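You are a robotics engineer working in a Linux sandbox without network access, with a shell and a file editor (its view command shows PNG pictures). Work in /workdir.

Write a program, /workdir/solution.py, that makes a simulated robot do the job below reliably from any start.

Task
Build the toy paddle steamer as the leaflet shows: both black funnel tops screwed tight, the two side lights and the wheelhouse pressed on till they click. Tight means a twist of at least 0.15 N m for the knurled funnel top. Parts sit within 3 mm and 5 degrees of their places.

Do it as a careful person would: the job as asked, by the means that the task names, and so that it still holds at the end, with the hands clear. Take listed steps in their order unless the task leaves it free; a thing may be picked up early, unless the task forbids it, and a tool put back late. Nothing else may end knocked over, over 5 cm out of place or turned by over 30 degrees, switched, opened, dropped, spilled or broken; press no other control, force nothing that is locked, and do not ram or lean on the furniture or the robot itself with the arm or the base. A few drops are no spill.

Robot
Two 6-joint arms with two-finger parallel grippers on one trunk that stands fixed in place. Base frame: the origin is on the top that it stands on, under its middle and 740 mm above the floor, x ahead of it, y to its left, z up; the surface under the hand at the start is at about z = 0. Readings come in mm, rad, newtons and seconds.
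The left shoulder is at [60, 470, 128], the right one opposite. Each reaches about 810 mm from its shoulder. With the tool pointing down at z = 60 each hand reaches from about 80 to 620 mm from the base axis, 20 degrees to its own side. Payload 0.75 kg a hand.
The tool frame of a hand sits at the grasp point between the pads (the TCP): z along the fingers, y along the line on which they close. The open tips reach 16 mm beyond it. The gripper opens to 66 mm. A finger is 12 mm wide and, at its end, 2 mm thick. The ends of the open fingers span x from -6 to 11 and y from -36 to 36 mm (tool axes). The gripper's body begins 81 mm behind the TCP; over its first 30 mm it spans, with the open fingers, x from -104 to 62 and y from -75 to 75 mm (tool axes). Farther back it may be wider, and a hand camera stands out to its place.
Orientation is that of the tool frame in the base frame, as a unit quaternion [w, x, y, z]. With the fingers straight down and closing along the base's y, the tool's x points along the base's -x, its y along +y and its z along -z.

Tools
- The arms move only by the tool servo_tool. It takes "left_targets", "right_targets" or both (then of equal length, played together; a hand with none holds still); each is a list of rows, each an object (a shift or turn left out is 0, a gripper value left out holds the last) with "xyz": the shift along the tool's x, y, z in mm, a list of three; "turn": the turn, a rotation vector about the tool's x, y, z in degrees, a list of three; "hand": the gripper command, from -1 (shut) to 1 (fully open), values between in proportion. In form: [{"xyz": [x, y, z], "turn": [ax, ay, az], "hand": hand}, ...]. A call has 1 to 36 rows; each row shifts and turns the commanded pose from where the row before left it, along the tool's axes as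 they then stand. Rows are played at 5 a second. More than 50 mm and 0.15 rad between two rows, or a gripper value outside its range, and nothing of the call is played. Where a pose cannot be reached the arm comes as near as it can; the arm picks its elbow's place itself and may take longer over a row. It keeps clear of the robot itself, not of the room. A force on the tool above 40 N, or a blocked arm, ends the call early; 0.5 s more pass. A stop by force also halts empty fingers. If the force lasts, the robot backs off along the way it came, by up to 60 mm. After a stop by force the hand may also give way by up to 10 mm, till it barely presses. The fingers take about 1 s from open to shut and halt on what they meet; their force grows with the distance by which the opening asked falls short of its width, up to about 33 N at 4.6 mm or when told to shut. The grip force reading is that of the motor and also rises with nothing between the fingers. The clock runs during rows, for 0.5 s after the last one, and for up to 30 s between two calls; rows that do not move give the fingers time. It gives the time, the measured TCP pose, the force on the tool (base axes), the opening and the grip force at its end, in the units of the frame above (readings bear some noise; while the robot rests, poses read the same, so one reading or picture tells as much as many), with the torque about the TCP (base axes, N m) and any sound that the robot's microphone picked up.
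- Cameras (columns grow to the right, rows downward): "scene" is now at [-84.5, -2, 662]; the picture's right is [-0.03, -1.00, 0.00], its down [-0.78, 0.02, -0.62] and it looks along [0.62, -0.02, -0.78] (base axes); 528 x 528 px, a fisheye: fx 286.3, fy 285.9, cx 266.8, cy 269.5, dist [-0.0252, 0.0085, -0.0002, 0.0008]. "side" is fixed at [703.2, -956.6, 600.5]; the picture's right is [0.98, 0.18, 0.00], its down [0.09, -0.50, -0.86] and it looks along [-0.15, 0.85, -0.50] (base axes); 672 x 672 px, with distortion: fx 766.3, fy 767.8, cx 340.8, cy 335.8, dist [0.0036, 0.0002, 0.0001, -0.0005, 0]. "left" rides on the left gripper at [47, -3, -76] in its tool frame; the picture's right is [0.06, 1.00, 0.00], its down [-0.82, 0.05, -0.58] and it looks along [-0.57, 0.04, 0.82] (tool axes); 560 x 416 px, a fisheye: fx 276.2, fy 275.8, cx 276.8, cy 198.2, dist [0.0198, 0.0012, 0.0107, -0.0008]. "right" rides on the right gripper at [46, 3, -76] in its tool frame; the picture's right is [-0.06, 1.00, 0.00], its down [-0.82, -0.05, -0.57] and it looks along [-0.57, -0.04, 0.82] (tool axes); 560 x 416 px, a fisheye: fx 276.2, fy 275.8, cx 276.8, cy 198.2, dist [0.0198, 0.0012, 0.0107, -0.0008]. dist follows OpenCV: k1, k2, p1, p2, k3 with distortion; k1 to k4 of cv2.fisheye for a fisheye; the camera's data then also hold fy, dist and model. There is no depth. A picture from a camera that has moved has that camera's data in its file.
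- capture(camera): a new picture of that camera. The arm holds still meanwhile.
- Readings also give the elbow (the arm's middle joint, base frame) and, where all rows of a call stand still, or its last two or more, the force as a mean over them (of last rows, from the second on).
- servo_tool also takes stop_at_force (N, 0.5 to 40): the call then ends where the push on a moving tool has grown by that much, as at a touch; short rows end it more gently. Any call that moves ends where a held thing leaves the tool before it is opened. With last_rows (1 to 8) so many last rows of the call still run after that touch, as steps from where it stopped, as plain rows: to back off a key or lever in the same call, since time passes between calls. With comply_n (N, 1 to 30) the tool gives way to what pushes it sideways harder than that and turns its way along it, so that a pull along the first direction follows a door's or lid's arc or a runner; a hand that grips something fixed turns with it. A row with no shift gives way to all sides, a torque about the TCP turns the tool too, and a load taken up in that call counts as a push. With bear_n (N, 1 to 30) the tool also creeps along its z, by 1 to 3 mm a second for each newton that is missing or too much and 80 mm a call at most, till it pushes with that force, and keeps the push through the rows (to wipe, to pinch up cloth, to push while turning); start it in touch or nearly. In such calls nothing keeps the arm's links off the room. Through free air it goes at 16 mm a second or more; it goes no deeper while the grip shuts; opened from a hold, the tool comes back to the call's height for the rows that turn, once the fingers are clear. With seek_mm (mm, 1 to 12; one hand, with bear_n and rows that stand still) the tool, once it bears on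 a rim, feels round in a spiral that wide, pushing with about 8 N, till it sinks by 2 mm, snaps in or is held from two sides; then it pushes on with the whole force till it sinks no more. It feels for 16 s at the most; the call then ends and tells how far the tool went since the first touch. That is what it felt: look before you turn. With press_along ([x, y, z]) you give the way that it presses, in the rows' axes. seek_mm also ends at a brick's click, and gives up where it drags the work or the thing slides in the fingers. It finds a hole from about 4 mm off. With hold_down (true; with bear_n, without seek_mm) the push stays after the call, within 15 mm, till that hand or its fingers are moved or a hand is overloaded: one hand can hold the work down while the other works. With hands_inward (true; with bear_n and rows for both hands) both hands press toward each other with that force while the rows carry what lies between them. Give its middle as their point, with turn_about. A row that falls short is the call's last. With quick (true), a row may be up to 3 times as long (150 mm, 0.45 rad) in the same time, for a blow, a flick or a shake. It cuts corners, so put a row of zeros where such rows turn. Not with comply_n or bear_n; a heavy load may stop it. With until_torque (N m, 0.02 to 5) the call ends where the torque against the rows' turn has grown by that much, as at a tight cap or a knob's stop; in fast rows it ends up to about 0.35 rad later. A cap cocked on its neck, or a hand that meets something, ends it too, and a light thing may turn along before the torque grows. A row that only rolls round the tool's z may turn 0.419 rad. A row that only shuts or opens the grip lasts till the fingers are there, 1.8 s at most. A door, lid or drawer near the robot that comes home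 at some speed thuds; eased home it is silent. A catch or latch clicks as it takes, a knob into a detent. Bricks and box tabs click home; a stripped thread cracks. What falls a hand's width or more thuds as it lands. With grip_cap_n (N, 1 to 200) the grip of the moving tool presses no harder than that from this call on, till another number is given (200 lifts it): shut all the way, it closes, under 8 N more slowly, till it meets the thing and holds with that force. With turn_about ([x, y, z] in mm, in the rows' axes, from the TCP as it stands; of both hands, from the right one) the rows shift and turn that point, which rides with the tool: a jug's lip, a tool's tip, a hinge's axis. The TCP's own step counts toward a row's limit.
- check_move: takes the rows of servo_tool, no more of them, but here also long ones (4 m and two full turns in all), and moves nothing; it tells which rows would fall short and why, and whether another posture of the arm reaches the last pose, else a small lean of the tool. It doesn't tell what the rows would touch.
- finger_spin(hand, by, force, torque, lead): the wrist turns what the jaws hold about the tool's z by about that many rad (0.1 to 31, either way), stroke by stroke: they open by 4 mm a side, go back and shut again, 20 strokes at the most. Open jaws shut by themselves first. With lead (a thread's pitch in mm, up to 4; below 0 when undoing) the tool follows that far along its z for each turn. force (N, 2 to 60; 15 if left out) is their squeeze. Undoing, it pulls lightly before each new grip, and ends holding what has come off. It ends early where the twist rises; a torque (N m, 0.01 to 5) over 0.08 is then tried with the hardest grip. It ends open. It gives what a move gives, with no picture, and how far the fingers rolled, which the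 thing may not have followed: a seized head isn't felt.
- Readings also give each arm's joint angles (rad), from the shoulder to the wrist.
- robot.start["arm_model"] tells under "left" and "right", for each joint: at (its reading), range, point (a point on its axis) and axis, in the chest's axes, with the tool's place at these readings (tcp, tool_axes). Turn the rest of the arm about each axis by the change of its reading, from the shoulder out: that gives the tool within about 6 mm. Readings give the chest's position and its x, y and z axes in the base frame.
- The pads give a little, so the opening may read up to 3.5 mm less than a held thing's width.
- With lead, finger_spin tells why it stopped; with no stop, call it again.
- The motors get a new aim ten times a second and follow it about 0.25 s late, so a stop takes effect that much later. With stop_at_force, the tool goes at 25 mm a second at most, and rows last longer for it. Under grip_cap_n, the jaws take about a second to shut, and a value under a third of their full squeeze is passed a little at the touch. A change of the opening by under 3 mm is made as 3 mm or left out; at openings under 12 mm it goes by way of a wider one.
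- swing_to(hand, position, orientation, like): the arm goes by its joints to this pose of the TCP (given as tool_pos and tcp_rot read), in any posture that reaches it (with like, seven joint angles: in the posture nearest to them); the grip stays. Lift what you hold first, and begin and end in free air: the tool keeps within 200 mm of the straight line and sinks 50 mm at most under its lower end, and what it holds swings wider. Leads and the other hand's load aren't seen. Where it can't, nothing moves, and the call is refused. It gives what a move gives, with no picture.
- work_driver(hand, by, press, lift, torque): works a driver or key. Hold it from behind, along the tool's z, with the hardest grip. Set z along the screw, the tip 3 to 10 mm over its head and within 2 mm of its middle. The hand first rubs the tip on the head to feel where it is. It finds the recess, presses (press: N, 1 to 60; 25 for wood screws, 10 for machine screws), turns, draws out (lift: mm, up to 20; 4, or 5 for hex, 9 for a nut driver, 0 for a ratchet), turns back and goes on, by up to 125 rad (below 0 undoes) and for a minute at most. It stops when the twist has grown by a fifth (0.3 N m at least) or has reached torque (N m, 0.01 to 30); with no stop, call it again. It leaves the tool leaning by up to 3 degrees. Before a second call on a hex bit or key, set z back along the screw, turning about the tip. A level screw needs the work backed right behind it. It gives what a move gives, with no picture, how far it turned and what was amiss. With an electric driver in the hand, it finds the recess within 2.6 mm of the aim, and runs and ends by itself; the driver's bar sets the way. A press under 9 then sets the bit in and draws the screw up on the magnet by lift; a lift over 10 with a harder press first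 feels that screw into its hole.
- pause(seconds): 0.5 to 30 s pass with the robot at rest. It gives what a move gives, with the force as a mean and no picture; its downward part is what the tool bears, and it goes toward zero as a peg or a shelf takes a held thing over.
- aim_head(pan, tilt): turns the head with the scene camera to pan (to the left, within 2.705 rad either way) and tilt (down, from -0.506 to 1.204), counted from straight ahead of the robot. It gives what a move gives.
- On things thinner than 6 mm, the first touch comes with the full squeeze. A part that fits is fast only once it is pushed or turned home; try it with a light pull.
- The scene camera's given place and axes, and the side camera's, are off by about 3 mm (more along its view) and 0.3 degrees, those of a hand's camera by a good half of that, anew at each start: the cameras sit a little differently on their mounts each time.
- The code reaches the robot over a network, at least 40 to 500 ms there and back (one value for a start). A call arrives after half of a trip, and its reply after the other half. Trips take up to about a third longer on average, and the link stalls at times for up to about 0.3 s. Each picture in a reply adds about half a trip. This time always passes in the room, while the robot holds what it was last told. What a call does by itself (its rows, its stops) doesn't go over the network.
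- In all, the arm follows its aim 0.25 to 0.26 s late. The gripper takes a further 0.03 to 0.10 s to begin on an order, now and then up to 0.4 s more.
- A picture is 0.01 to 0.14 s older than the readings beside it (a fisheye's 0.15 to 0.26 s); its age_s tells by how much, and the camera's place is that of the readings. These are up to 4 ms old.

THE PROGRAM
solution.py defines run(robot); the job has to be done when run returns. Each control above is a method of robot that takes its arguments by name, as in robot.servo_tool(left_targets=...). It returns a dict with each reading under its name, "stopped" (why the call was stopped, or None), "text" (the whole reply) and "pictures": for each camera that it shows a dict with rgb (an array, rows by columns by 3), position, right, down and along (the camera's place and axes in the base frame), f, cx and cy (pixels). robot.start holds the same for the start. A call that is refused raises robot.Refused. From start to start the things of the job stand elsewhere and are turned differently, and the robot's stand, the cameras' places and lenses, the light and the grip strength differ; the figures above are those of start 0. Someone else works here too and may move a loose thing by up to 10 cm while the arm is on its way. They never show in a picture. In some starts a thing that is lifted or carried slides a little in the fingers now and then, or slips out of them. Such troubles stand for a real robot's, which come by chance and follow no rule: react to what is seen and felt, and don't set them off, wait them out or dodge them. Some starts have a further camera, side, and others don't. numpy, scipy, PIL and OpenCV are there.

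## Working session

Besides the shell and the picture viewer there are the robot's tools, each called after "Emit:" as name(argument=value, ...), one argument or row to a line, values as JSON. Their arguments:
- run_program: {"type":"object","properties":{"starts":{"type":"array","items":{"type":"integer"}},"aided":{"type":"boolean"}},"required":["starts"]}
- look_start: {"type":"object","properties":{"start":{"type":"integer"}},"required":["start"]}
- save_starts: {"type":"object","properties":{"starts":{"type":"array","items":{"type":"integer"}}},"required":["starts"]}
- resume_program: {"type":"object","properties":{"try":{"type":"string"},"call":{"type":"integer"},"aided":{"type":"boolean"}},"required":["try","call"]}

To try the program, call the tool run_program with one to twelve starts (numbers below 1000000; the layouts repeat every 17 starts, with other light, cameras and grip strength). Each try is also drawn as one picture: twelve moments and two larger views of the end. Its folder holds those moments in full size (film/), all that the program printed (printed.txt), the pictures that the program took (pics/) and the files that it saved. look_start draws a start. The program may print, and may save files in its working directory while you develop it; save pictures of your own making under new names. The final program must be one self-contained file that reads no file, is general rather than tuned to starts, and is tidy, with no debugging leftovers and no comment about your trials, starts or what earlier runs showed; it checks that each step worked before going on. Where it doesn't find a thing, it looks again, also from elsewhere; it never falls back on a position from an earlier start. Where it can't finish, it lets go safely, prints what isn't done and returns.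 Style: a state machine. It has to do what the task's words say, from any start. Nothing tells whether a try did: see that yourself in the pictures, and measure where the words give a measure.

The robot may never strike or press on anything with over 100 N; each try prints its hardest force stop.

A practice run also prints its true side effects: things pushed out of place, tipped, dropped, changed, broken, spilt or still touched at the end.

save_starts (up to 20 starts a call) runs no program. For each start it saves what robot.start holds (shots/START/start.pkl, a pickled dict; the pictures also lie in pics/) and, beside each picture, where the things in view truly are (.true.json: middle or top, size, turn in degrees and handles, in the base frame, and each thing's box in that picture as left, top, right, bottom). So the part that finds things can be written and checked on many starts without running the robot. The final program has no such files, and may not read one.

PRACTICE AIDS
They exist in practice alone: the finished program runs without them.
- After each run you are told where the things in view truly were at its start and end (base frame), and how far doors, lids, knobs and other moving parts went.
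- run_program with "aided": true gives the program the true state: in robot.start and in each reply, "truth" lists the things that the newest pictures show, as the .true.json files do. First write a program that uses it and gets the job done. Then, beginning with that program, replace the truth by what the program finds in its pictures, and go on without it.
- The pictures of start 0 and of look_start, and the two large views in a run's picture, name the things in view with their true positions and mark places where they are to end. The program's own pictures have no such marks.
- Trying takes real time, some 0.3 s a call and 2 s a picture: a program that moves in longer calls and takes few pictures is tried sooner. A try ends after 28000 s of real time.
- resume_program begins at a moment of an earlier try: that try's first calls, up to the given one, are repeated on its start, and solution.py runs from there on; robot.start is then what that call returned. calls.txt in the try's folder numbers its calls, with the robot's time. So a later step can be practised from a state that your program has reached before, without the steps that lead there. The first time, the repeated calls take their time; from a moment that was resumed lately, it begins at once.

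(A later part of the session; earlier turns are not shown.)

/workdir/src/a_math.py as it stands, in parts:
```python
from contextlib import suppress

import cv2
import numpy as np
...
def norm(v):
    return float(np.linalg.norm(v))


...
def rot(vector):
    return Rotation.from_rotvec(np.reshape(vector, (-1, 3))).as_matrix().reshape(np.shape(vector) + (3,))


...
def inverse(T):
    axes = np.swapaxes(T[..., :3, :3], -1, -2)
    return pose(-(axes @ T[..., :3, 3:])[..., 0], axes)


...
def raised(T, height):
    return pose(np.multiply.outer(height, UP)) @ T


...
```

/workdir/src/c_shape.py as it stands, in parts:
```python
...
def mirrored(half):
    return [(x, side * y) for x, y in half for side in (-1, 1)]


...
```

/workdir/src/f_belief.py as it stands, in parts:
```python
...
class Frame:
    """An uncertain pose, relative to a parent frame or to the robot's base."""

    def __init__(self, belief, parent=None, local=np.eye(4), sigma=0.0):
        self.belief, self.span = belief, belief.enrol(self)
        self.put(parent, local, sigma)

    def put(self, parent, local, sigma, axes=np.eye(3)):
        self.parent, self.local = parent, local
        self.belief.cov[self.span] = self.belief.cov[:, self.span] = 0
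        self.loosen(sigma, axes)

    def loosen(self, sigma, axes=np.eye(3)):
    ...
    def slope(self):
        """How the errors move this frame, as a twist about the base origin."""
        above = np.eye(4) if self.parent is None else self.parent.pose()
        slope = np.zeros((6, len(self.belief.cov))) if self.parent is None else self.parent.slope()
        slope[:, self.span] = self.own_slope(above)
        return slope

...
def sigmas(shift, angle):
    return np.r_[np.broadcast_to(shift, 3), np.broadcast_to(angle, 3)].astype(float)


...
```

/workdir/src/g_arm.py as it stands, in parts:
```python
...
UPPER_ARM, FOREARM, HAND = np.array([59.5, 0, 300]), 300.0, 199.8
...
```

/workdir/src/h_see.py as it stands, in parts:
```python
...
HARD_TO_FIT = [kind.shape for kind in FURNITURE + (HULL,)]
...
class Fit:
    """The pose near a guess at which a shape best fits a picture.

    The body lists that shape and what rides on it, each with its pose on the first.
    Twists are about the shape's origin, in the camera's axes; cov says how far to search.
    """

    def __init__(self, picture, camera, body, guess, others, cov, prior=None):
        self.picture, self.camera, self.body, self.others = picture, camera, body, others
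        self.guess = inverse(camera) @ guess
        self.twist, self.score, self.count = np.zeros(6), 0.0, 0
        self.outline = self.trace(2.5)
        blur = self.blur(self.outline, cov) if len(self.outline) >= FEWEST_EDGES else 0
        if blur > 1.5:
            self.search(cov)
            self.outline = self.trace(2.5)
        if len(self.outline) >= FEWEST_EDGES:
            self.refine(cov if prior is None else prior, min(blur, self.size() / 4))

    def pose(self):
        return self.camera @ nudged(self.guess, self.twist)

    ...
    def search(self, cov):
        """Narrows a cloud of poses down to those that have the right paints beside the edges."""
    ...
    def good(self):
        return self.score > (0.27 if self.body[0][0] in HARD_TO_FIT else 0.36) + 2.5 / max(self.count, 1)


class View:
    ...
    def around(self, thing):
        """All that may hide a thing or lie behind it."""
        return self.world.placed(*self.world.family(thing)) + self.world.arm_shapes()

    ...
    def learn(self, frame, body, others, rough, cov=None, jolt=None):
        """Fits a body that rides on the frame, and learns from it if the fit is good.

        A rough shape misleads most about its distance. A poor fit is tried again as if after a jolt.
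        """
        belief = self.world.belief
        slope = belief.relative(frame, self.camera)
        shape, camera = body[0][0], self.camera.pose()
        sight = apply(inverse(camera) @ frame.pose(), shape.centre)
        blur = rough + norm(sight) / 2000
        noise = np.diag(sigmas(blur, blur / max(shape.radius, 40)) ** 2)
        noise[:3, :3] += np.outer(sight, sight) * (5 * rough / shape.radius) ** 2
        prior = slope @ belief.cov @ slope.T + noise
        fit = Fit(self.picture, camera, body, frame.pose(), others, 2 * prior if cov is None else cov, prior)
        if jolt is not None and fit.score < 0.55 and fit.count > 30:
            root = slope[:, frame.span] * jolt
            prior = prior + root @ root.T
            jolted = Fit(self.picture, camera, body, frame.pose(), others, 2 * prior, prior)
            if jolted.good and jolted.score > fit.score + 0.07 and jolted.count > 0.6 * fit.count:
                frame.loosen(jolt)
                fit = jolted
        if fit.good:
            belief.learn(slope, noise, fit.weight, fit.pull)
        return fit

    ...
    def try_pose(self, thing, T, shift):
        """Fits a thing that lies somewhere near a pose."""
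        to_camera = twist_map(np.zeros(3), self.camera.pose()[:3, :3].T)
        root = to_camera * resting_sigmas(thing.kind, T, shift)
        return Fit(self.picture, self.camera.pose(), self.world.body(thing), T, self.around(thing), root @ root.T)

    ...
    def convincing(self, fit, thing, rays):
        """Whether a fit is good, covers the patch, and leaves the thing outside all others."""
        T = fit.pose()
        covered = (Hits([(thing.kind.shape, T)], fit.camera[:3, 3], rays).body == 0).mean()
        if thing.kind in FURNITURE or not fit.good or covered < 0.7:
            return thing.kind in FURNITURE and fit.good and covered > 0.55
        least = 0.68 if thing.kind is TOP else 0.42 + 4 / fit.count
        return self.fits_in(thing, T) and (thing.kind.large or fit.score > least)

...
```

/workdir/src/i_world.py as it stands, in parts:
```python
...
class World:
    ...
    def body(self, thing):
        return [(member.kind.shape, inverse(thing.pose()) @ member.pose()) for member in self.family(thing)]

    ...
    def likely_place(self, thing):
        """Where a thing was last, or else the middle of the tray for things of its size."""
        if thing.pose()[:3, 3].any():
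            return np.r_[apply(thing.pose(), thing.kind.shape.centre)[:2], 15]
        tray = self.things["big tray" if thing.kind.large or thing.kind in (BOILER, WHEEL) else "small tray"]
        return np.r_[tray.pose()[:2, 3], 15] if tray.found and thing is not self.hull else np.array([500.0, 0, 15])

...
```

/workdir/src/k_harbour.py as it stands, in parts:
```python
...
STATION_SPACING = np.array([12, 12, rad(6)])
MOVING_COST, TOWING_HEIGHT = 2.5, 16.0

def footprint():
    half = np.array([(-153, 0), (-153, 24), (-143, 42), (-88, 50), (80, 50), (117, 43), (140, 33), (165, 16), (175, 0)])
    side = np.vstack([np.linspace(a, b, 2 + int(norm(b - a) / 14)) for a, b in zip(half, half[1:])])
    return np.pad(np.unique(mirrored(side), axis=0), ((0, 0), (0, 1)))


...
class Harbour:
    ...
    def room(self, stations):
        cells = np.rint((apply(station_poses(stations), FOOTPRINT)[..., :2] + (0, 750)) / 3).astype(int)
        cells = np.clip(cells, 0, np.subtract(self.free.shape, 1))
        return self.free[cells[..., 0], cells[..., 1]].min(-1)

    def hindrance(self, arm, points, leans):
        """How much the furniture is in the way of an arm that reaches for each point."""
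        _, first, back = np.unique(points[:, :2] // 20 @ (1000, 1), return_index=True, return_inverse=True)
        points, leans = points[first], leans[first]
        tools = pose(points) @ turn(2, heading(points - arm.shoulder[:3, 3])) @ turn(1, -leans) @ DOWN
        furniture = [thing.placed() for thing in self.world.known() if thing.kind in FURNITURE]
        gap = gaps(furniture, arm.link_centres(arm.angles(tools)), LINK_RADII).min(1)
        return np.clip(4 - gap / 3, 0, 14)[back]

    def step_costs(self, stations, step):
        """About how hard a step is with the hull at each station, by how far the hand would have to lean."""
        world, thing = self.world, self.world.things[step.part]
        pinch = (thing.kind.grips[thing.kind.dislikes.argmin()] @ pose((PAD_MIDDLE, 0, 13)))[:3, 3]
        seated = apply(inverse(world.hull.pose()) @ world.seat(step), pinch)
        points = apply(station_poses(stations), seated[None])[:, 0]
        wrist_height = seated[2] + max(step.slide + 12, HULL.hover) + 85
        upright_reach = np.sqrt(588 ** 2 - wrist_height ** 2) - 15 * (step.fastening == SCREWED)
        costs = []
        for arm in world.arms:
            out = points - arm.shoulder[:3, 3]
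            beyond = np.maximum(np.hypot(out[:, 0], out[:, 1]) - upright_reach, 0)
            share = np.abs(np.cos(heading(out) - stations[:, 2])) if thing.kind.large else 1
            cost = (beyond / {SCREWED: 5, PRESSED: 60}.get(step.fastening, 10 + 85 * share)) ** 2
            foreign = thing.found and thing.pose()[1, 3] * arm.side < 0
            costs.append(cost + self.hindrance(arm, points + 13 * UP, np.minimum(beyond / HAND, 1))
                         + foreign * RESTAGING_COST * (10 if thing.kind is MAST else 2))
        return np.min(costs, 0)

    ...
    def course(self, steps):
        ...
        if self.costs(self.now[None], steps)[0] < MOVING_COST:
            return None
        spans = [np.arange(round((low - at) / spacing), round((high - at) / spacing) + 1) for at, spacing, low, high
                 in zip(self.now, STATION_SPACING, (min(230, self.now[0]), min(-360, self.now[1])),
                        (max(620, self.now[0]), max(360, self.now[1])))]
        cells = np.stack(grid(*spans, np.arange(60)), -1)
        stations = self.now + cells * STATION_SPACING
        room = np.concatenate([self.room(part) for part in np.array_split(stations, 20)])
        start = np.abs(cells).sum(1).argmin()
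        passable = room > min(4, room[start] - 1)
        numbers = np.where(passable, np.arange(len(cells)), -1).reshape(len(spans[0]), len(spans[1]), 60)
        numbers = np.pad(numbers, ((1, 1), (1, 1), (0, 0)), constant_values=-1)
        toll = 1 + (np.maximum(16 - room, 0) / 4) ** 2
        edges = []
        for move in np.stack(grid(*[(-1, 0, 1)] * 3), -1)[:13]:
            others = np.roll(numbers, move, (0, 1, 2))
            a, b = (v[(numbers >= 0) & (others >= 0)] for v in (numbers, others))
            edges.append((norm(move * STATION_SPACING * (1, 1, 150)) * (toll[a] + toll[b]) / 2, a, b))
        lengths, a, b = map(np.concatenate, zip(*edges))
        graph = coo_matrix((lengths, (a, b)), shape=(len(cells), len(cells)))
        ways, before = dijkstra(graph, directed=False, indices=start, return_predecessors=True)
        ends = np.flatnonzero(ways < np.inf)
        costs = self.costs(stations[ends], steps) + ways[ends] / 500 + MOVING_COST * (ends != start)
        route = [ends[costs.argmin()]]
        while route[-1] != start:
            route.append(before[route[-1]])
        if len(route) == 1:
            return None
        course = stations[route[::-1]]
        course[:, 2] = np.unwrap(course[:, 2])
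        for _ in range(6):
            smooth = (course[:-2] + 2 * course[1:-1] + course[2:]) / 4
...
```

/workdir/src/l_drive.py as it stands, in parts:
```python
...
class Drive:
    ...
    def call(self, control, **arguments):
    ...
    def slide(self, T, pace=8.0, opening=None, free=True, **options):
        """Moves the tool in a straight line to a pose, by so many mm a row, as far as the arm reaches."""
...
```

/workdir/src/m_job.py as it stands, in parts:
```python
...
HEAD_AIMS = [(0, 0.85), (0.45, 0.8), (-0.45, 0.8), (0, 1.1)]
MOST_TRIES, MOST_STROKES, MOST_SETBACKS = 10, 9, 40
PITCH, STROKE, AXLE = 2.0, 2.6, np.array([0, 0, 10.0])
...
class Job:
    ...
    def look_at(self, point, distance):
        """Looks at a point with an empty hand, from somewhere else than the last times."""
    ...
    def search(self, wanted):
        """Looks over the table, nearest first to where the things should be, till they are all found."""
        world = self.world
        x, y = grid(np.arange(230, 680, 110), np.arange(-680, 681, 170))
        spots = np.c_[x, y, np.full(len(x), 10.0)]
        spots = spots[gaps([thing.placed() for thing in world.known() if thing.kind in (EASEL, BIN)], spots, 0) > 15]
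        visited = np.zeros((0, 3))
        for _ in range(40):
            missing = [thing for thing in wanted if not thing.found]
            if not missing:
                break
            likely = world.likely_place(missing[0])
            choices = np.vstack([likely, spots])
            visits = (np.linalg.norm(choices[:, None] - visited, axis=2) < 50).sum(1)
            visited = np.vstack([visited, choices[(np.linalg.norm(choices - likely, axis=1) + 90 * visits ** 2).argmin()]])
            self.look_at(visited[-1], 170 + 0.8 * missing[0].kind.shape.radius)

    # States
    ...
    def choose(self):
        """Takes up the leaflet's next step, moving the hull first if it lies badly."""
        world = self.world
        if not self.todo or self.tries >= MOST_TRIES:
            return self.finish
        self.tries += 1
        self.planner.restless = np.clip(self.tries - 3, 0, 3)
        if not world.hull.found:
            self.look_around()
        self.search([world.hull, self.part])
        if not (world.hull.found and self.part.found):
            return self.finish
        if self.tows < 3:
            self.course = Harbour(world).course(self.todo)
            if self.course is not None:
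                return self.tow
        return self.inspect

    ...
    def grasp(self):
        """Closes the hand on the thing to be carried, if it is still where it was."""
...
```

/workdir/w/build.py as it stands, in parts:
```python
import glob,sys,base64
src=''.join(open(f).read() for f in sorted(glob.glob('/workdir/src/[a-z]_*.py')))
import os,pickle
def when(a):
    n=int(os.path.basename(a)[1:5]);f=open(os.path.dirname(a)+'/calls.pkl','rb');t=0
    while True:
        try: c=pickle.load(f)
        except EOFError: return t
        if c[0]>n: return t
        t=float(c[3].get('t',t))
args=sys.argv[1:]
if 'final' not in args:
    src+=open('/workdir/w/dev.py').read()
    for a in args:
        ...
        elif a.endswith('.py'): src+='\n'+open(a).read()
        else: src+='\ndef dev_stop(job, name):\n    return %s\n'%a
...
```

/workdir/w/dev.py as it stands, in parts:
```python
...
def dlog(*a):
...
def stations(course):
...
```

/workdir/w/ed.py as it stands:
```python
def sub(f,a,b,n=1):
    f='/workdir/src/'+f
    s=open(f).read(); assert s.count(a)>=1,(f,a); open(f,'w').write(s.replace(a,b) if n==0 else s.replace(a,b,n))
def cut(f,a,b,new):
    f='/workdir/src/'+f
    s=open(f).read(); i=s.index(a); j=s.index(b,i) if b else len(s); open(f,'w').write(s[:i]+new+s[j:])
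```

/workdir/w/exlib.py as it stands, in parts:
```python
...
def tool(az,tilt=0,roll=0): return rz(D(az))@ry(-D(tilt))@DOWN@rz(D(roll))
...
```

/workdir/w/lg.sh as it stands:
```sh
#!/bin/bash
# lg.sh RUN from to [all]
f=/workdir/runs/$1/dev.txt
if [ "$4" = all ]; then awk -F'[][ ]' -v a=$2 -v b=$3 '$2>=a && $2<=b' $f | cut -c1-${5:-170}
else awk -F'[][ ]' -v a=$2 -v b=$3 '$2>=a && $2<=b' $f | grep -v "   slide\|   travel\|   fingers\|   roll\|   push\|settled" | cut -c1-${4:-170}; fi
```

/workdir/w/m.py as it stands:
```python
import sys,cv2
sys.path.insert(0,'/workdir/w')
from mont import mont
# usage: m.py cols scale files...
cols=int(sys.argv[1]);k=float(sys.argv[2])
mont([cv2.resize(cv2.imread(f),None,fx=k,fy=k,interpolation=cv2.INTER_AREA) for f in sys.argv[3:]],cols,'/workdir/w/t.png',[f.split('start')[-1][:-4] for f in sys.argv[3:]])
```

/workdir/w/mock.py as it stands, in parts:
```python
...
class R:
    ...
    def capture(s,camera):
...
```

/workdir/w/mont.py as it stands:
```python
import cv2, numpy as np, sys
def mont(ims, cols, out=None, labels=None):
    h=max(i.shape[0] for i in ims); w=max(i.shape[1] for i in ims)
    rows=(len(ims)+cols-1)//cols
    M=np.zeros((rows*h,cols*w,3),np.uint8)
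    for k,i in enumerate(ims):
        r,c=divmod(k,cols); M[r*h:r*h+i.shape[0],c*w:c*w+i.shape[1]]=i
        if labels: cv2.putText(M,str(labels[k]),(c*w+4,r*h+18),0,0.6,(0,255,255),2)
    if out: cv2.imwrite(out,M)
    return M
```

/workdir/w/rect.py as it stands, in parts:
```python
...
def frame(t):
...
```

```bash
cd /workdir/w; cat > e.py <<'E'
from ed import *
sub('h_see.py','''        fit = Fit(self.picture, camera, body, frame.pose(), others, 2 * prior if cov is None else cov, prior)
''','''        fit = Fit(self.picture, camera, body, frame.pose(), others, 2 * prior if cov is None else cov, prior)
        if fit.score < 0.55 and fit.searched:
            unsearched = Fit(self.picture, camera, body, frame.pose(), others, 1e-6 * prior, prior)
            fit = max(fit, unsearched, key=lambda fit: fit.score - 2.5 / max(fit.count, 1))
''')
sub('h_see.py','''        if blur > 1.5:
            self.search(cov)''','''        self.searched = blur > 1.5
        if self.searched:
            self.search(cov)''')
E
python e.py; time (python reg.py c 0 & python reg.py c 1; wait); python regcmp.py a c
```

```text
('021_start18', 134) fore top found False True score -1.00 0.70 d 307.3
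hull          n 138 score 0.63 -> 0.66  p10 0.49 -> 0.51 good 138 -> 138  d50 0.03
big tray      n  83 score 0.61 -> 0.67  p10 0.40 -> 0.47 good  82 ->  83  d50 0.04
boiler        n  31 score 0.61 -> 0.61  p10 0.42 -> 0.42 good  28 ->  28  d50 0.03
paddle wheel  n  54 score 0.61 -> 0.65  p10 0.51 -> 0.56 good  52 ->  54  d50 0.03
deck          n  95 score 0.64 -> 0.65  p10 0.41 -> 0.43 good  86 ->  89  d50 0.02
cabin         n  40 score 0.66 -> 0.66  p10 0.41 -> 0.41 good  35 ->  35  d50 0.01
roof          n  86 score 0.69 -> 0.69  p10 0.55 -> 0.54 good  84 ->  84  d50 0.02
small tray    n 127 score 0.55 -> 0.61  p10 0.39 -> 0.47 good 125 -> 126  d50 0.03
green light   n  17 score 0.73 -> 0.73  p10 0.64 -> 0.65 good  17 ->  17  d50 0.03
red light     n  35 score 0.70 -> 0.73  p10 0.42 -> 0.52 good  31 ->  33  d50 0.02
aft top       n  55 score 0.83 -> 0.85  p10 0.61 -> 0.68 good  53 ->  55  d50 0.01
wheelhouse    n  68 score 0.71 -> 0.71  p10 0.60 -> 0.60 good  68 ->  68  d50 0.02
sailor        n  56 score 0.67 -> 0.67  p10 0.51 -> 0.53 good  54 ->  55  d50 0.01
captain       n  78 score 0.68 -> 0.68  p10 0.49 -> 0.52 good  76 ->  75  d50 0.01
life ring     n  59 score 0.75 -> 0.76  p10 0.55 -> 0.59 good  59 ->  59  d50 0.02
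aft funnel    n  45 score 0.73 -> 0.73  p10 0.62 -> 0.62 good  44 ->  44  d50 0.02
fore top      n  51 score 0.79 -> 0.80  p10 0.63 -> 0.62 good  47 ->  49  d50 0.02
mast          n  57 score 0.58 -> 0.58  p10 0.44 -> 0.45 good  54 ->  54  d50 0.02
fore funnel   n  44 score 0.74 -> 0.74  p10 0.62 -> 0.62 good  43 ->  43  d50 0.01
real	1m12.624s
user	1m56.003s
sys	0m0.837s
```

```bash
cd /workdir/w; ls ../runs | grep "start2$\|start5$\|start19\|start36"; grep "look v" ../runs/014_start2/dev.txt ../runs/011_start2/dev.txt 2>/dev/null | cut -c1-200 | head -30
```

```text
007_start2
011_start2
011_start5
../runs/011_start2/dev.txt:[10 21]   look v001 right hull:0.72 bigtray:0.53 roof:0.63 boiler:0.58 +['boiler', 'roof']
../runs/011_start2/dev.txt:[13 27]   look v002 right roof:0.70 hull:0.72 boiler:0.54 bigtray:0.33
../runs/011_start2/dev.txt:[16 35]   look v003 right roof:0.65 hull:0.68 boiler:0.69 bigtray:0.30 paddlew:0.56 +['paddle wheel']
../runs/011_start2/dev.txt:[19 43]   look v004 right hull:0.64 roof:0.55 paddlew:0.49 boiler:0.36! bigtray:0.43 deck:0.69 +['deck']
../runs/011_start2/dev.txt:[22 50]   look v005 right hull:0.52 roof:0.59 paddlew:0.54 boiler:0.64 deck:0.81 bigtray:0.41 cabin:0.76 +['cabin']
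../runs/011_start2/dev.txt:[26 59]   look v006 left hull:0.78 smalltr:0.53 captain:0.71 wheelho:0.65 redligh:0.80 greenli:0.75 sailor:0.55 afttop:0.91 foretop:0.86 +['aft top', 'captain', 'fore top', 
../runs/011_start2/dev.txt:[29 66]   look v007 left hull:0.70 wheelho:0.69 paddlew:0.43! afttop:0.84 deck:0.40! captain:0.71 sailor:0.71 foretop:0.89 cabin:0.62 redligh:0.70 greenli:0.89 roof:0.72 boi
../runs/011_start2/dev.txt:[32 73]   look v008 left hull:0.74 mast:0.63 afttop:0.90 aftfunn:0.54 wheelho:0.64 sailor:0.74 captain:0.73 foretop:0.86 greenli:0.68 redligh:0.77 smalltr:0.55
../runs/011_start2/dev.txt:[35 78]   look v009 left wheelho:0.68 foretop:0.75 sailor:0.77 captain:0.70 smalltr:0.47
../runs/011_start2/dev.txt:[38 84]   look v010 left hull:0.68 mast:0.74 aftfunn:0.53 sailor:0.70 afttop:0.84 wheelho:0.64 captain:0.81 greenli:0.82 smalltr:0.59 liferin:0.85 +['life ring']
../runs/011_start2/dev.txt:[41 88]   look v011 left mast:0.66 hull:0.65 aftfunn:0.65 afttop:0.85 liferin:0.77 sailor:0.73 greenli:0.78 smalltr:0.63
../runs/011_start2/dev.txt:[44 94]   look v012 left hull:0.62 mast:0.68 aftfunn:0.71 sailor:0.77 liferin:0.84 captain:0.81 wheelho:0.64 afttop:0.90 smalltr:0.52
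../runs/011_start2/dev.txt:[47 100]   look v013 left hull:0.69 paddlew:0.45 afttop:0.96 cabin:0.86 wheelho:0.71 captain:0.77 sailor:0.71 foretop:0.73 liferin:0.68 greenli:0.77 redligh:0.71 smalltr:0.6
../runs/011_start2/dev.txt:[50 105]   look v014 left hull:0.64 mast:0.62 aftfunn:0.77 afttop:0.84 liferin:0.68 captain:0.73 wheelho:0.63 foretop:0.93 greenli:0.71 smalltr:0.51
../runs/011_start2/dev.txt:[53 110]   look v015 left hull:0.63 aftfunn:0.77 afttop:0.94 wheelho:0.67 captain:0.75 sailor:0.76 liferin:0.89 foretop:0.88 smalltr:0.63
../runs/011_start2/dev.txt:[57 121]   look v016 right hull:0.53 mast:0.51 aftfunn:0.69 afttop:0.94 wheelho:0.65 captain:0.54 smalltr:0.57 forefun:0.65 +['fore funnel']
../runs/011_start2/dev.txt:[61 134]   look v017 left hull:0.64 paddlew:0.59 boiler:0.52 roof:0.66 bigtray:0.56
../runs/011_start2/dev.txt:[77 166]   look v018 left hull:0.63 paddlew:0.59 boiler:0.59 cabin:0.81 afttop:0.98 captain:0.64 sailor:0.58 wheelho:0.69 foretop:0.66 redligh:0.76 greenli:0.79 smalltr:0.62
../runs/011_start2/dev.txt:[80 174]   look v019 left hull:0.68 paddlew:0.42! cabin:0.61 roof:0.42! boiler:0.51 bigtray:0.66
../runs/011_start2/dev.txt:[91 195]   look v020 left hull:0.66 afttop:0.95 wheelho:0.69 redligh:0.75 greenli:0.77 smalltr:0.38
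../runs/011_start2/dev.txt:[95 206]   look v021 right cabin:0.77 hull:0.61 paddlew:0.56 roof:0.69 deck:0.77 boiler:0.56 mast:0.17! bigtray:0.45 smalltr:0.48
../runs/011_start2/dev.txt:[98 218]   look v022 right deck:0.47 roof:0.65 cabin:0.61 paddlew:0.62 boiler:0.53 bigtray:0.67
../runs/011_start2/dev.txt:[105 231]   look v023 right roof:0.47 paddlew:0.51 boiler:0.59 hull:0.75 bigtray:0.71
../runs/011_start2/dev.txt:[108 239]   look v024 right roof:0.57 paddlew:0.33! boiler:0.61 hull:0.57 bigtray:0.72
../runs/011_start2/dev.txt:[111 247]   look v025 right roof:0.60 boiler:0.61 hull:0.46 bigtray:0.57
../runs/011_start2/dev.txt:[114 254]   look v026 right deck:0.16! roof:0.64 boiler:0.63 hull:0.49 bigtray:0.43
../runs/011_start2/dev.txt:[117 262]   look v027 right deck:0.37! roof:0.62 cabin:0.78 boiler:0.62 hull:0.50 bigtray:0.56
../runs/011_start2/dev.txt:[120 269]   look v028 right deck:0.42 roof:0.63 cabin:0.69 boiler:0.61 hull:0.50 bigtray:0.48
```

```bash
cd /workdir/w; r=../runs/011_start2; python m.py 2 0.6 $r/v006.jpg $r/v009.jpg $r/v014.jpg ../runs/021_start22/v032.jpg
```

```text
(no output)
```

View /workdir/w/t.png

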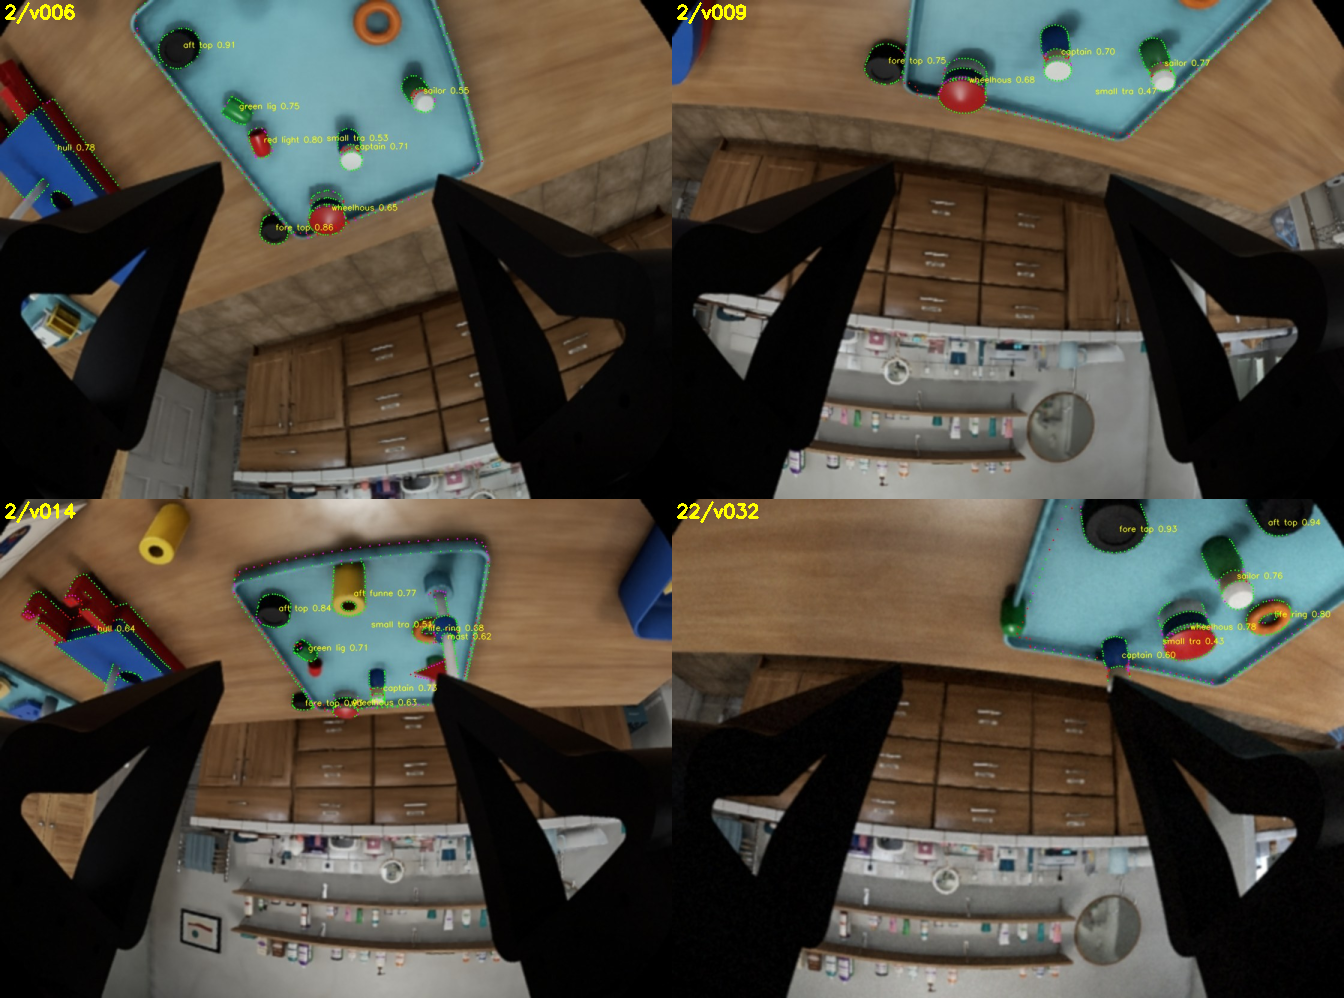

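```bash
cd /workdir/w; cat > e.py <<'E'
from ed import *
# harbour
sub('k_harbour.py','''    return np.pad(np.unique(mirrored(side), axis=0), ((0, 0), (0, 1)))''',
'''    outline = np.unique(mirrored(side), axis=0)
    return np.pad(np.vstack([outline, outline[::2] * (0.88, 0.6)]), ((0, 0), (0, 1)))''')
sub('k_harbour.py','''MOVING_COST, TOWING_HEIGHT = 2.5, 16.0''','''MOVING_COST, TOWING_HEIGHT, TOWING_ERROR = 2.5, 16.0, 6.0''')
sub('k_harbour.py','''    def hindrance(self, arm, points, leans):''','''    def hindrance(self, arm, points, leans, margins):''')
sub('k_harbour.py','''        return np.clip(4 - gap / 3, 0, 14)[back]''','''        return np.clip(4 - (gap[back] - margins) / 3, 0, 14)''')
sub('k_harbour.py','''        costs = []
        for arm in world.arms:
            out''','''        costs, margins = [], TOWING_ERROR * (stations != self.now).any(1)
        for arm in world.arms:
            out''')
sub('k_harbour.py','''np.hypot(out[:, 0], out[:, 1]) - upright_reach, 0)''','''np.hypot(out[:, 0], out[:, 1]) + margins - upright_reach, 0)''')
sub('k_harbour.py','''np.minimum(beyond / HAND, 1))''','''np.minimum(beyond / HAND, 1), margins)''')
sub('k_harbour.py','''        start = np.abs(cells).sum(1).argmin()
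        passable = room > min(4, room[start] - 1)
''','''        away = np.linalg.norm(np.c_[cells[:, :2], (cells[:, 2] + 30) % 60 - 30], axis=1)
        start = away.argmin()
        passable = room > np.minimum(4, room[start] - 1 + 2 * away)
''')
sub('k_harbour.py','''        ends = np.flatnonzero(ways < np.inf)
        costs = self.costs(stations[ends], steps) + ways[ends] / 500 + MOVING_COST * (ends != start)
''','''        ends = np.flatnonzero((ways < np.inf) & ((away >= 2) | (away == 0)))
        costs = self.costs(stations[ends], steps) + ways[ends] / 500 + (MOVING_COST + (toll[ends] - 1) / 3) * (ends != start)
''')
# lenience
sub('f_belief.py','''    """An uncertain pose, relative to a parent frame or to the robot's base."""
''','''    """An uncertain pose, relative to a parent frame or to the robot's base."""

    lenience = 0.0
''')
sub('h_see.py','''    Twists are about the shape's origin, in the camera's axes; cov says how far to search.
    """

    def __init__(self, picture, camera, body, guess, others, cov, prior=None):
        self.picture, self.camera, self.body, self.others = picture, camera, body, others
''','''    Twists are about the shape's origin, in the camera's axes; cov says how far to search.
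    Lenience lowers the score that counts as good, for a thing that has proved hard to see.
    """

    def __init__(self, picture, camera, body, guess, others, lenience, cov, prior=None):
        self.picture, self.camera, self.body, self.others, self.lenience = picture, camera, body, others, lenience
''')
sub('h_see.py','''        return self.score > (0.27 if self.body[0][0] in HARD_TO_FIT else 0.36) + 2.5 / max(self.count, 1)''',
'''        return self.score > (0.27 if self.body[0][0] in HARD_TO_FIT else 0.36 - self.lenience) + 2.5 / max(self.count, 1)''')
cut('h_see.py','''        fit = Fit(self.picture, camera, body, frame.pose(), others, 2 * prior if''','''            if jolted.good''','''        fitted = partial(Fit, self.picture, camera, body, frame.pose(), others, frame.lenience)
        fit = fitted(2 * prior if cov is None else cov, prior)
        if fit.score < 0.55 and fit.searched:
            fit = max(fit, fitted(1e-6 * prior, prior), key=lambda fit: fit.score - 2.5 / max(fit.count, 1))
        if jolt is not None and fit.score < 0.55 and fit.count > 30:
            root = slope[:, frame.span] * jolt
            prior = prior + root @ root.T
            jolted = fitted(2 * prior, prior)
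''')
sub('h_see.py','''        return Fit(self.picture, self.camera.pose(), self.world.body(thing), T, self.around(thing), root @ root.T)''',
'''        return Fit(self.picture, self.camera.pose(), self.world.body(thing), T, self.around(thing), thing.lenience,
                   root @ root.T)''')
sub('h_see.py','''(thing.kind.large or fit.score > least)''','''(thing.kind.large or fit.score > least - 1.5 * thing.lenience)''')
sub('a_math.py','''from contextlib import suppress
''','''from contextlib import suppress
from functools import partial
''')
sub('m_job.py','''            likely = world.likely_place(missing[0])
''','''            missing[0].lenience = min(missing[0].lenience + 0.015, MOST_LENIENCE)
            likely = world.likely_place(missing[0])
''')
sub('m_job.py','''        self.planner.restless = np.clip(self.tries - 3, 0, 3)
''','''        self.planner.restless = np.clip(self.tries - 3, 0, 3)
        self.part.lenience = min(0.04 * (self.tries - 1), MOST_LENIENCE)
''')
sub('m_job.py','''MOST_TRIES, MOST_STROKES, MOST_SETBACKS = 10, 9, 40''','''MOST_TRIES, MOST_STROKES, MOST_SETBACKS, MOST_LENIENCE = 10, 9, 40, 0.12''')
sub('m_job.py','''            self.look_at(visited[-1], 170 + 0.8 * missing[0].kind.shape.radius)
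''','''            self.look_at(visited[-1], 170 + 0.8 * missing[0].kind.shape.radius)
''')
E
python e.py; cat > x4.py <<'E'
def xtake(self):
    arm, part, drive = self.arm, self.part, self.drive
    self.grasp()
    foot = part.pose()[:3, 3].copy()
    hold = inverse(arm.tool.pose()) @ part.pose()
    part.put(arm.tool, hold, sigmas((1, 0.4, 1), 0.025)); arm.held = part
    T0 = arm.tool.pose()
    def about(v, p): return pose(p) @ pose((0, 0, 0), rot(np.array(v, float))) @ pose(-p)
    def tq(): dlog("torque", drive.call("pause", seconds=0.5)["left_torque"], "w", arm.width)
    def peek(): self.robot.capture(camera="left"); tq()
    peek()
    drive.slide(raised(T0, 10), 3, free=False); peek()
    for k in range(3):
        for s in (1, -0.3):
            drive.slide(raised(about((-0.25 * s, 0, 0), foot) @ T0, 10), 6, free=False); tq()
    drive.slide(raised(T0, 10), 6, free=False); peek()
    for k in range(3):
        for s in (1, -0.3):
            drive.slide(raised(about((0, -0.3 * s, 0), foot) @ T0, 10), 6, free=False); tq()
    drive.slide(raised(T0, 10), 6, free=False); peek()
    drive.slide(raised(T0, -2), 3, free=False)
    for a in (0.2, 0.4, 0.55):
        drive.slide(raised(about((-a, 0, 0), foot + (0, 8, 0)) @ T0, -3), 5, free=False); peek()
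    drive.slide(raised(arm.tool.pose(), 14), 3, free=False); peek()
    return None
xtake.__name__ = "take"
Job.take = xtake
E
ls ../runs/021_start22/s015*; python build.py ../runs/021_start22/s0155_take.pkl x4.py; sed -n 150,158p ../runs/021_start22/calls.txt | cut -c1-100
```

```text
../runs/021_start22/s0152_choose.pkl
../runs/021_start22/s0152_inspect.pkl
../runs/021_start22/s0155_take.pkl
2605 lines
150 264.1 s servo_tool
151 265.3 s pause
152 265.5 s capture
153 275.5 s servo_tool
154 276.9 s pause
155 277.1 s capture
156 280.0 s servo_tool
157 281.2 s pause
158 281.4 s capture
```

Emit:
resume_program(
  try="021_start22",
  call=155,
)

```text
start 22: the program ran to its end; ended at 346 s after 55 calls; force stops 0; side effects: ps green lamp is still touched; picture: runs/022_start22/film.png
truly, at the start (base frame, mm): steamer hull middle [600.0, -97.0, 68.0], turned -68.0 degrees; toy boiler middle [534.0, -374.0, 25.0], turned 93.0 degrees; paddle wheel middle [629.0, -370.0, 27.0], turned 93.0 degrees; steamer deck middle [373.0, -488.0, 22.0], turned -82.0 degrees; steamer cabin middle [637.0, -502.0, 21.0], turned 93.0 degrees; cabin roof middle [542.0, -497.0, 21.0], turned 93.0 degrees; steamer funnel middle [409.0, 69.0, 20.0], turned 47.0 degrees; steamer funnel middle [458.0, 156.0, 24.0], turned -30.0 degrees; life ring middle [589.0, 263.0, 9.0], turned 15.0 degrees; flag mast middle [458.0, 257.0, 54.0], turned 90.0 degrees; toy captain middle [666.0, 177.0, 23.0], turned 170.0 degrees; toy sailor middle [562.0, 191.0, 23.0], turned -161.0 degrees; knurled funnel top middle [564.0, 127.0, 12.0], turned -89.0 degrees; knurled funnel top middle [519.0, 195.0, 12.0], turned 90.0 degrees; red side light middle [526.0, 144.0, 12.0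], turned -150.0 degrees; green side light middle [643.0, 97.0, 17.0], turned 135.0 degrees
truly, at the end (base frame, mm): steamer hull middle [355.0, -55.0, 68.0], turned 88.0 degrees; toy boiler middle [355.0, -69.0, 41.0], turned 151.0 degrees; paddle wheel middle [351.0, -197.0, 29.0], turned 88.0 degrees; steamer deck middle [373.0, -488.0, 22.0], turned -82.0 degrees; steamer cabin middle [637.0, -502.0, 21.0], turned 93.0 degrees; cabin roof middle [542.0, -497.0, 21.0], turned 93.0 degrees; steamer funnel middle [409.0, 69.0, 20.0], turned 47.0 degrees; steamer funnel middle [489.0, 210.0, 43.0], turned -46.0 degrees; life ring middle [643.0, 273.0, 13.0], turned -1.0 degrees; flag mast middle [520.0, 312.0, 58.0], turned 76.0 degrees; toy captain middle [695.0, 171.0, 39.0], turned 154.0 degrees; toy sailor middle [599.0, 214.0, 37.0], turned -177.0 degrees; knurled funnel top middle [583.0, 151.0, 35.0], turned -105.0 degrees; knurled funnel top middle [558.0, 229.0, 26.0], turned 73.0 degrees; red side light middle [568.0, 208.0, 28.0], turned -84.0 degrees; green side light middle [650.0, 100.0, 45.0], turned 119.0 degrees
t 346 calls 210 pics 33 real 233 left 14
```

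```bash
cd /workdir/w; r=../runs/022_start22; ./lg.sh 022_start22 160 300 all 140; ls $r/pics/*left.png | tail -9; python m.py 3 0.8 $(ls $r/pics/*left.png | tail -8)
```

```text
[160 284]     settled 1.5 in 1 off [-0.3 -1.4 -3.6] ang 11
[161 285]     slide l by [  7.6  -3.9 -12. ] off [ 0.3  0.2 -2.4] ang 2 F [-11.    7.6   1.9]
[161 285]     settled 0.9 in 0 off [ 0.3  0.2 -2.4] ang 2
[162 286]     fingers 0.0 -> 15.0
[164 288] torque [0.0, -0.08, 0.15] w 15.0
[165 289]     slide l by [-0.1  0.5 10. ] off [-1.6 -0.7 -4.6] ang 8 F [ 5.9 -4.  -6.6] touch
[167 291] torque [-0.15, -0.17, 0.12] w 14.9
[168 292]     slide l by [1.8 2.1 4. ] off [-0.8 -1.8  3.5] ang 23 F [14.8 -8.9 -0.3] touch
[169 294] torque [0.81, 0.09, 0.23] w 15.8
[170 295]     slide l by [ 0.5  0.3 -3.4] off [-1.2 -0.8 -5.6] ang 58 F [-17.7  11.8  -1.2] touch
[171 296] torque [-0.31, -0.04, 0.01] w 14.8
[172 298]     slide l by [1.2 2.4 5.8] off [-1.8 -2.5  2.8] ang 19 F [ 15.4 -10.   -0.3] touch
[173 299] torque [0.71, 0.0, 0.19] w 15.6
[174 301]     slide l by [ 1.9  0.8 -3. ] off [-2.7 -1.3 -4.4] ang 57 F [-15.5   9.5  -1. ] touch
[175 302] torque [-0.31, -0.07, -0.01] w 14.8
[176 304]     slide l by [2.7 2.8 4.9] off [-1.1 -2.4  2.2] ang 19 F [14.9 -9.2 -0.7] touch
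[177 305] torque [0.72, 0.02, 0.19] w 15.6
[178 307]     slide l by [ 1.3  0.7 -2.5] off [-1.7 -1.2 -5.3] ang 57 F [-17.5  10.8  -1.5] touch
[179 308] torque [-0.33, -0.07, 0.07] w 14.8
[180 309]     slide l by [1.9 1.5 5.6] off [-3.3  0.2 -8.1] ang 19 F [ 3.  -2.2 -6. ] touch
[182 311] torque [-0.11, -0.09, 0.11] w 14.8
[183 313]     slide l by [ 1.9 -1.   7.6] off [-1.1  1.3 -2.4] ang 21 F [15.4 -8.9 -3.5] touch
[184 314] torque [-0.21, 0.2, 0.11] w 15.3
[185 316]     slide l by [3.4 0.  2.3] off [-1.8  0.2 -4.8] ang 52 F [-17.8   9.2  -1.2] touch
[186 317] torque [0.01, -0.09, 0.09] w 14.5
[187 319]     slide l by [ 0.3 -0.3  5.4] off [-0.9  2.2 -3.8] ang 20 F [15.8 -9.2 -4.2] touch
[188 320] torque [-0.24, 0.21, 0.01] w 15.1
[189 322]     slide l by [ 3.1 -1.6  3.5] off [-1.1  1.3 -5.6] ang 52 F [-17.2   8.5   0.2] touch
[190 323] torque [0.02, -0.1, 0.06] w 14.5
[191 325]     slide l by [-0.7 -1.3  6. ] off [-0.6  1.6 -4.4] ang 18 F [14.8 -9.3 -5.2] touch
[192 326] torque [-0.23, 0.26, -0.04] w 15.1
[193 328]     slide l by [ 2.6 -1.2  4.1] off [-0.9  1.2 -4.9] ang 55 F [-17.1   8.4  -1.4] touch
[194 330] torque [0.04, -0.11, 0.03] w 14.5
[195 330]     slide l by [ 0.5 -1.2  5. ] off [-1.6  1.5 -7.8] ang 17 F [ 22.7 -12.8  -4.5] touch
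[197 332] torque [-0.04, 0.07, -0.11] w 14.5
[198 333]     slide l by [ 2.1 -1.7 -4.1] off [-1.3  0.8  3.2] ang 7 F [-5.   4.1 -2.9] touch
[199 335]     slide l by [ 1.3  0.3 -2.4] off [-0.6 -1.8  3.5] ang 26 F [15.7 -9.3 -0.5] touch
[201 336] torque [0.76, -0.1, 0.1] w 15.7
[202 338]     slide l by [ 0.5  3.2 -2.5] off [ 1.2 -2.8  9.7] ang 43 F [11.1 -7.4  1. ] touch
[204 339] torque [1.05, -0.26, 0.11] w 17.8
[205 341]     slide l by [-1.3  3.9 -9.2] off [ 2.9 -3.4 14.9] ang 76 F [ 4.2 -2.4 12.3] touch
[207 342] torque [2.99, -0.12, 0.23] w 19.5
[208 344]     slide l by [-0. -0. 14.] off [2.1 2.3 1.2] ang 18 F [ 2.9 -0.5 -5.8] touch
[210 346] torque [0.33, -0.25, 0.09] w 17.8
[210 346] END [('boiler', array([-0.2,  0.2, -0.2]), 0.1), ('paddle wheel', array([0., 0., 0.]), 180.0)]
../runs/022_start22/pics/192_left.png
../runs/022_start22/pics/197_left.png
../runs/022_start22/pics/200_left.png
../runs/022_start22/pics/217_left.png
../runs/022_start22/pics/233_left.png
../runs/022_start22/pics/237_left.png
../runs/022_start22/pics/240_left.png
../runs/022_start22/pics/244_left.png
../runs/022_start22/pics/247_left.png
```

View /workdir/w/t.png

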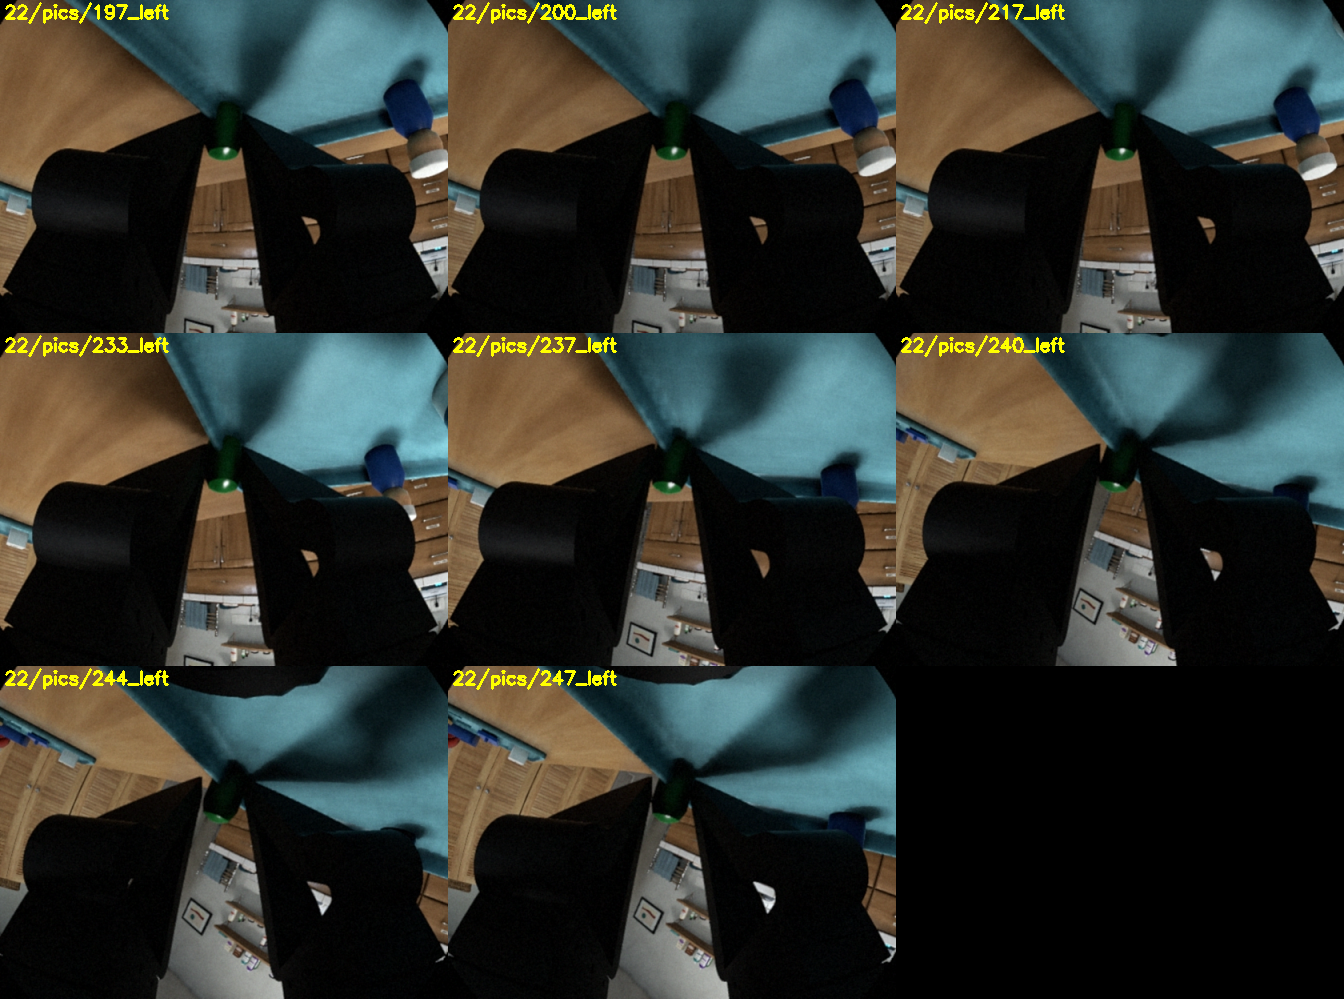

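```bash
cd /workdir/w; cat > x4.py <<'E'
def xtake(self):
    arm, part, drive = self.arm, self.part, self.drive
    self.grasp()
    hold = inverse(arm.tool.pose()) @ part.pose()
    part.put(arm.tool, hold, sigmas((1, 0.4, 1), 0.025)); arm.held = part
    T0 = arm.tool.pose()
    def peek(): self.robot.capture(camera="left")
    drive.slide(raised(T0, 14), 3, free=False); peek()
    for k in range(4):
        for _ in range(2): drive.call("pause", seconds=30)
        peek()
    return None
xtake.__name__ = "take"
Job.take = xtake
E
python build.py ../runs/021_start22/s0155_take.pkl x4.py
```

```text
2592 lines
```

Emit:
resume_program(
  try="021_start22",
  call=155,
)

```text
start 22: the program ran to its end; ended at 537 s after 23 calls; force stops 0; side effects: ps green lamp is still touched; picture: runs/023_start22/film.png
truly, at the start (base frame, mm): steamer hull middle [600.0, -97.0, 68.0], turned -68.0 degrees; toy boiler middle [534.0, -374.0, 25.0], turned 93.0 degrees; paddle wheel middle [629.0, -370.0, 27.0], turned 93.0 degrees; steamer deck middle [373.0, -488.0, 22.0], turned -82.0 degrees; steamer cabin middle [637.0, -502.0, 21.0], turned 93.0 degrees; cabin roof middle [542.0, -497.0, 21.0], turned 93.0 degrees; steamer funnel middle [409.0, 69.0, 20.0], turned 47.0 degrees; steamer funnel middle [458.0, 156.0, 24.0], turned -30.0 degrees; life ring middle [589.0, 263.0, 9.0], turned 15.0 degrees; flag mast middle [458.0, 257.0, 54.0], turned 90.0 degrees; toy captain middle [666.0, 177.0, 23.0], turned 170.0 degrees; toy sailor middle [562.0, 191.0, 23.0], turned -161.0 degrees; knurled funnel top middle [564.0, 127.0, 12.0], turned -89.0 degrees; knurled funnel top middle [519.0, 195.0, 12.0], turned 90.0 degrees; red side light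 middle [526.0, 144.0, 12.0], turned -150.0 degrees; green side light middle [643.0, 97.0, 17.0], turned 135.0 degrees
truly, at the end (base frame, mm): steamer hull middle [355.0, -55.0, 68.0], turned 88.0 degrees; toy boiler middle [355.0, -69.0, 41.0], turned 151.0 degrees; paddle wheel middle [351.0, -197.0, 29.0], turned 88.0 degrees; steamer deck middle [373.0, -488.0, 22.0], turned -82.0 degrees; steamer cabin middle [637.0, -502.0, 21.0], turned 93.0 degrees; cabin roof middle [542.0, -497.0, 21.0], turned 93.0 degrees; steamer funnel middle [409.0, 69.0, 20.0], turned 47.0 degrees; steamer funnel middle [465.0, 166.0, 34.0], turned -35.0 degrees; life ring middle [608.0, 261.0, 20.0], turned 10.0 degrees; flag mast middle [469.0, 270.0, 58.0], turned 90.0 degrees; toy captain middle [674.0, 170.0, 44.0], turned 166.0 degrees; toy sailor middle [572.0, 192.0, 37.0], turned -165.0 degrees; knurled funnel top middle [569.0, 127.0, 30.0], turned -93.0 degrees; knurled funnel top middle [530.0, 199.0, 24.0], turned 85.0 degrees; red side light middle [516.0, 175.0, 24.0], turned -67.0 degrees; green side light middle [645.0, 91.0, 43.0], turned 131.0 degrees
t 537 calls 178 pics 33 real 1298 left 14
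```

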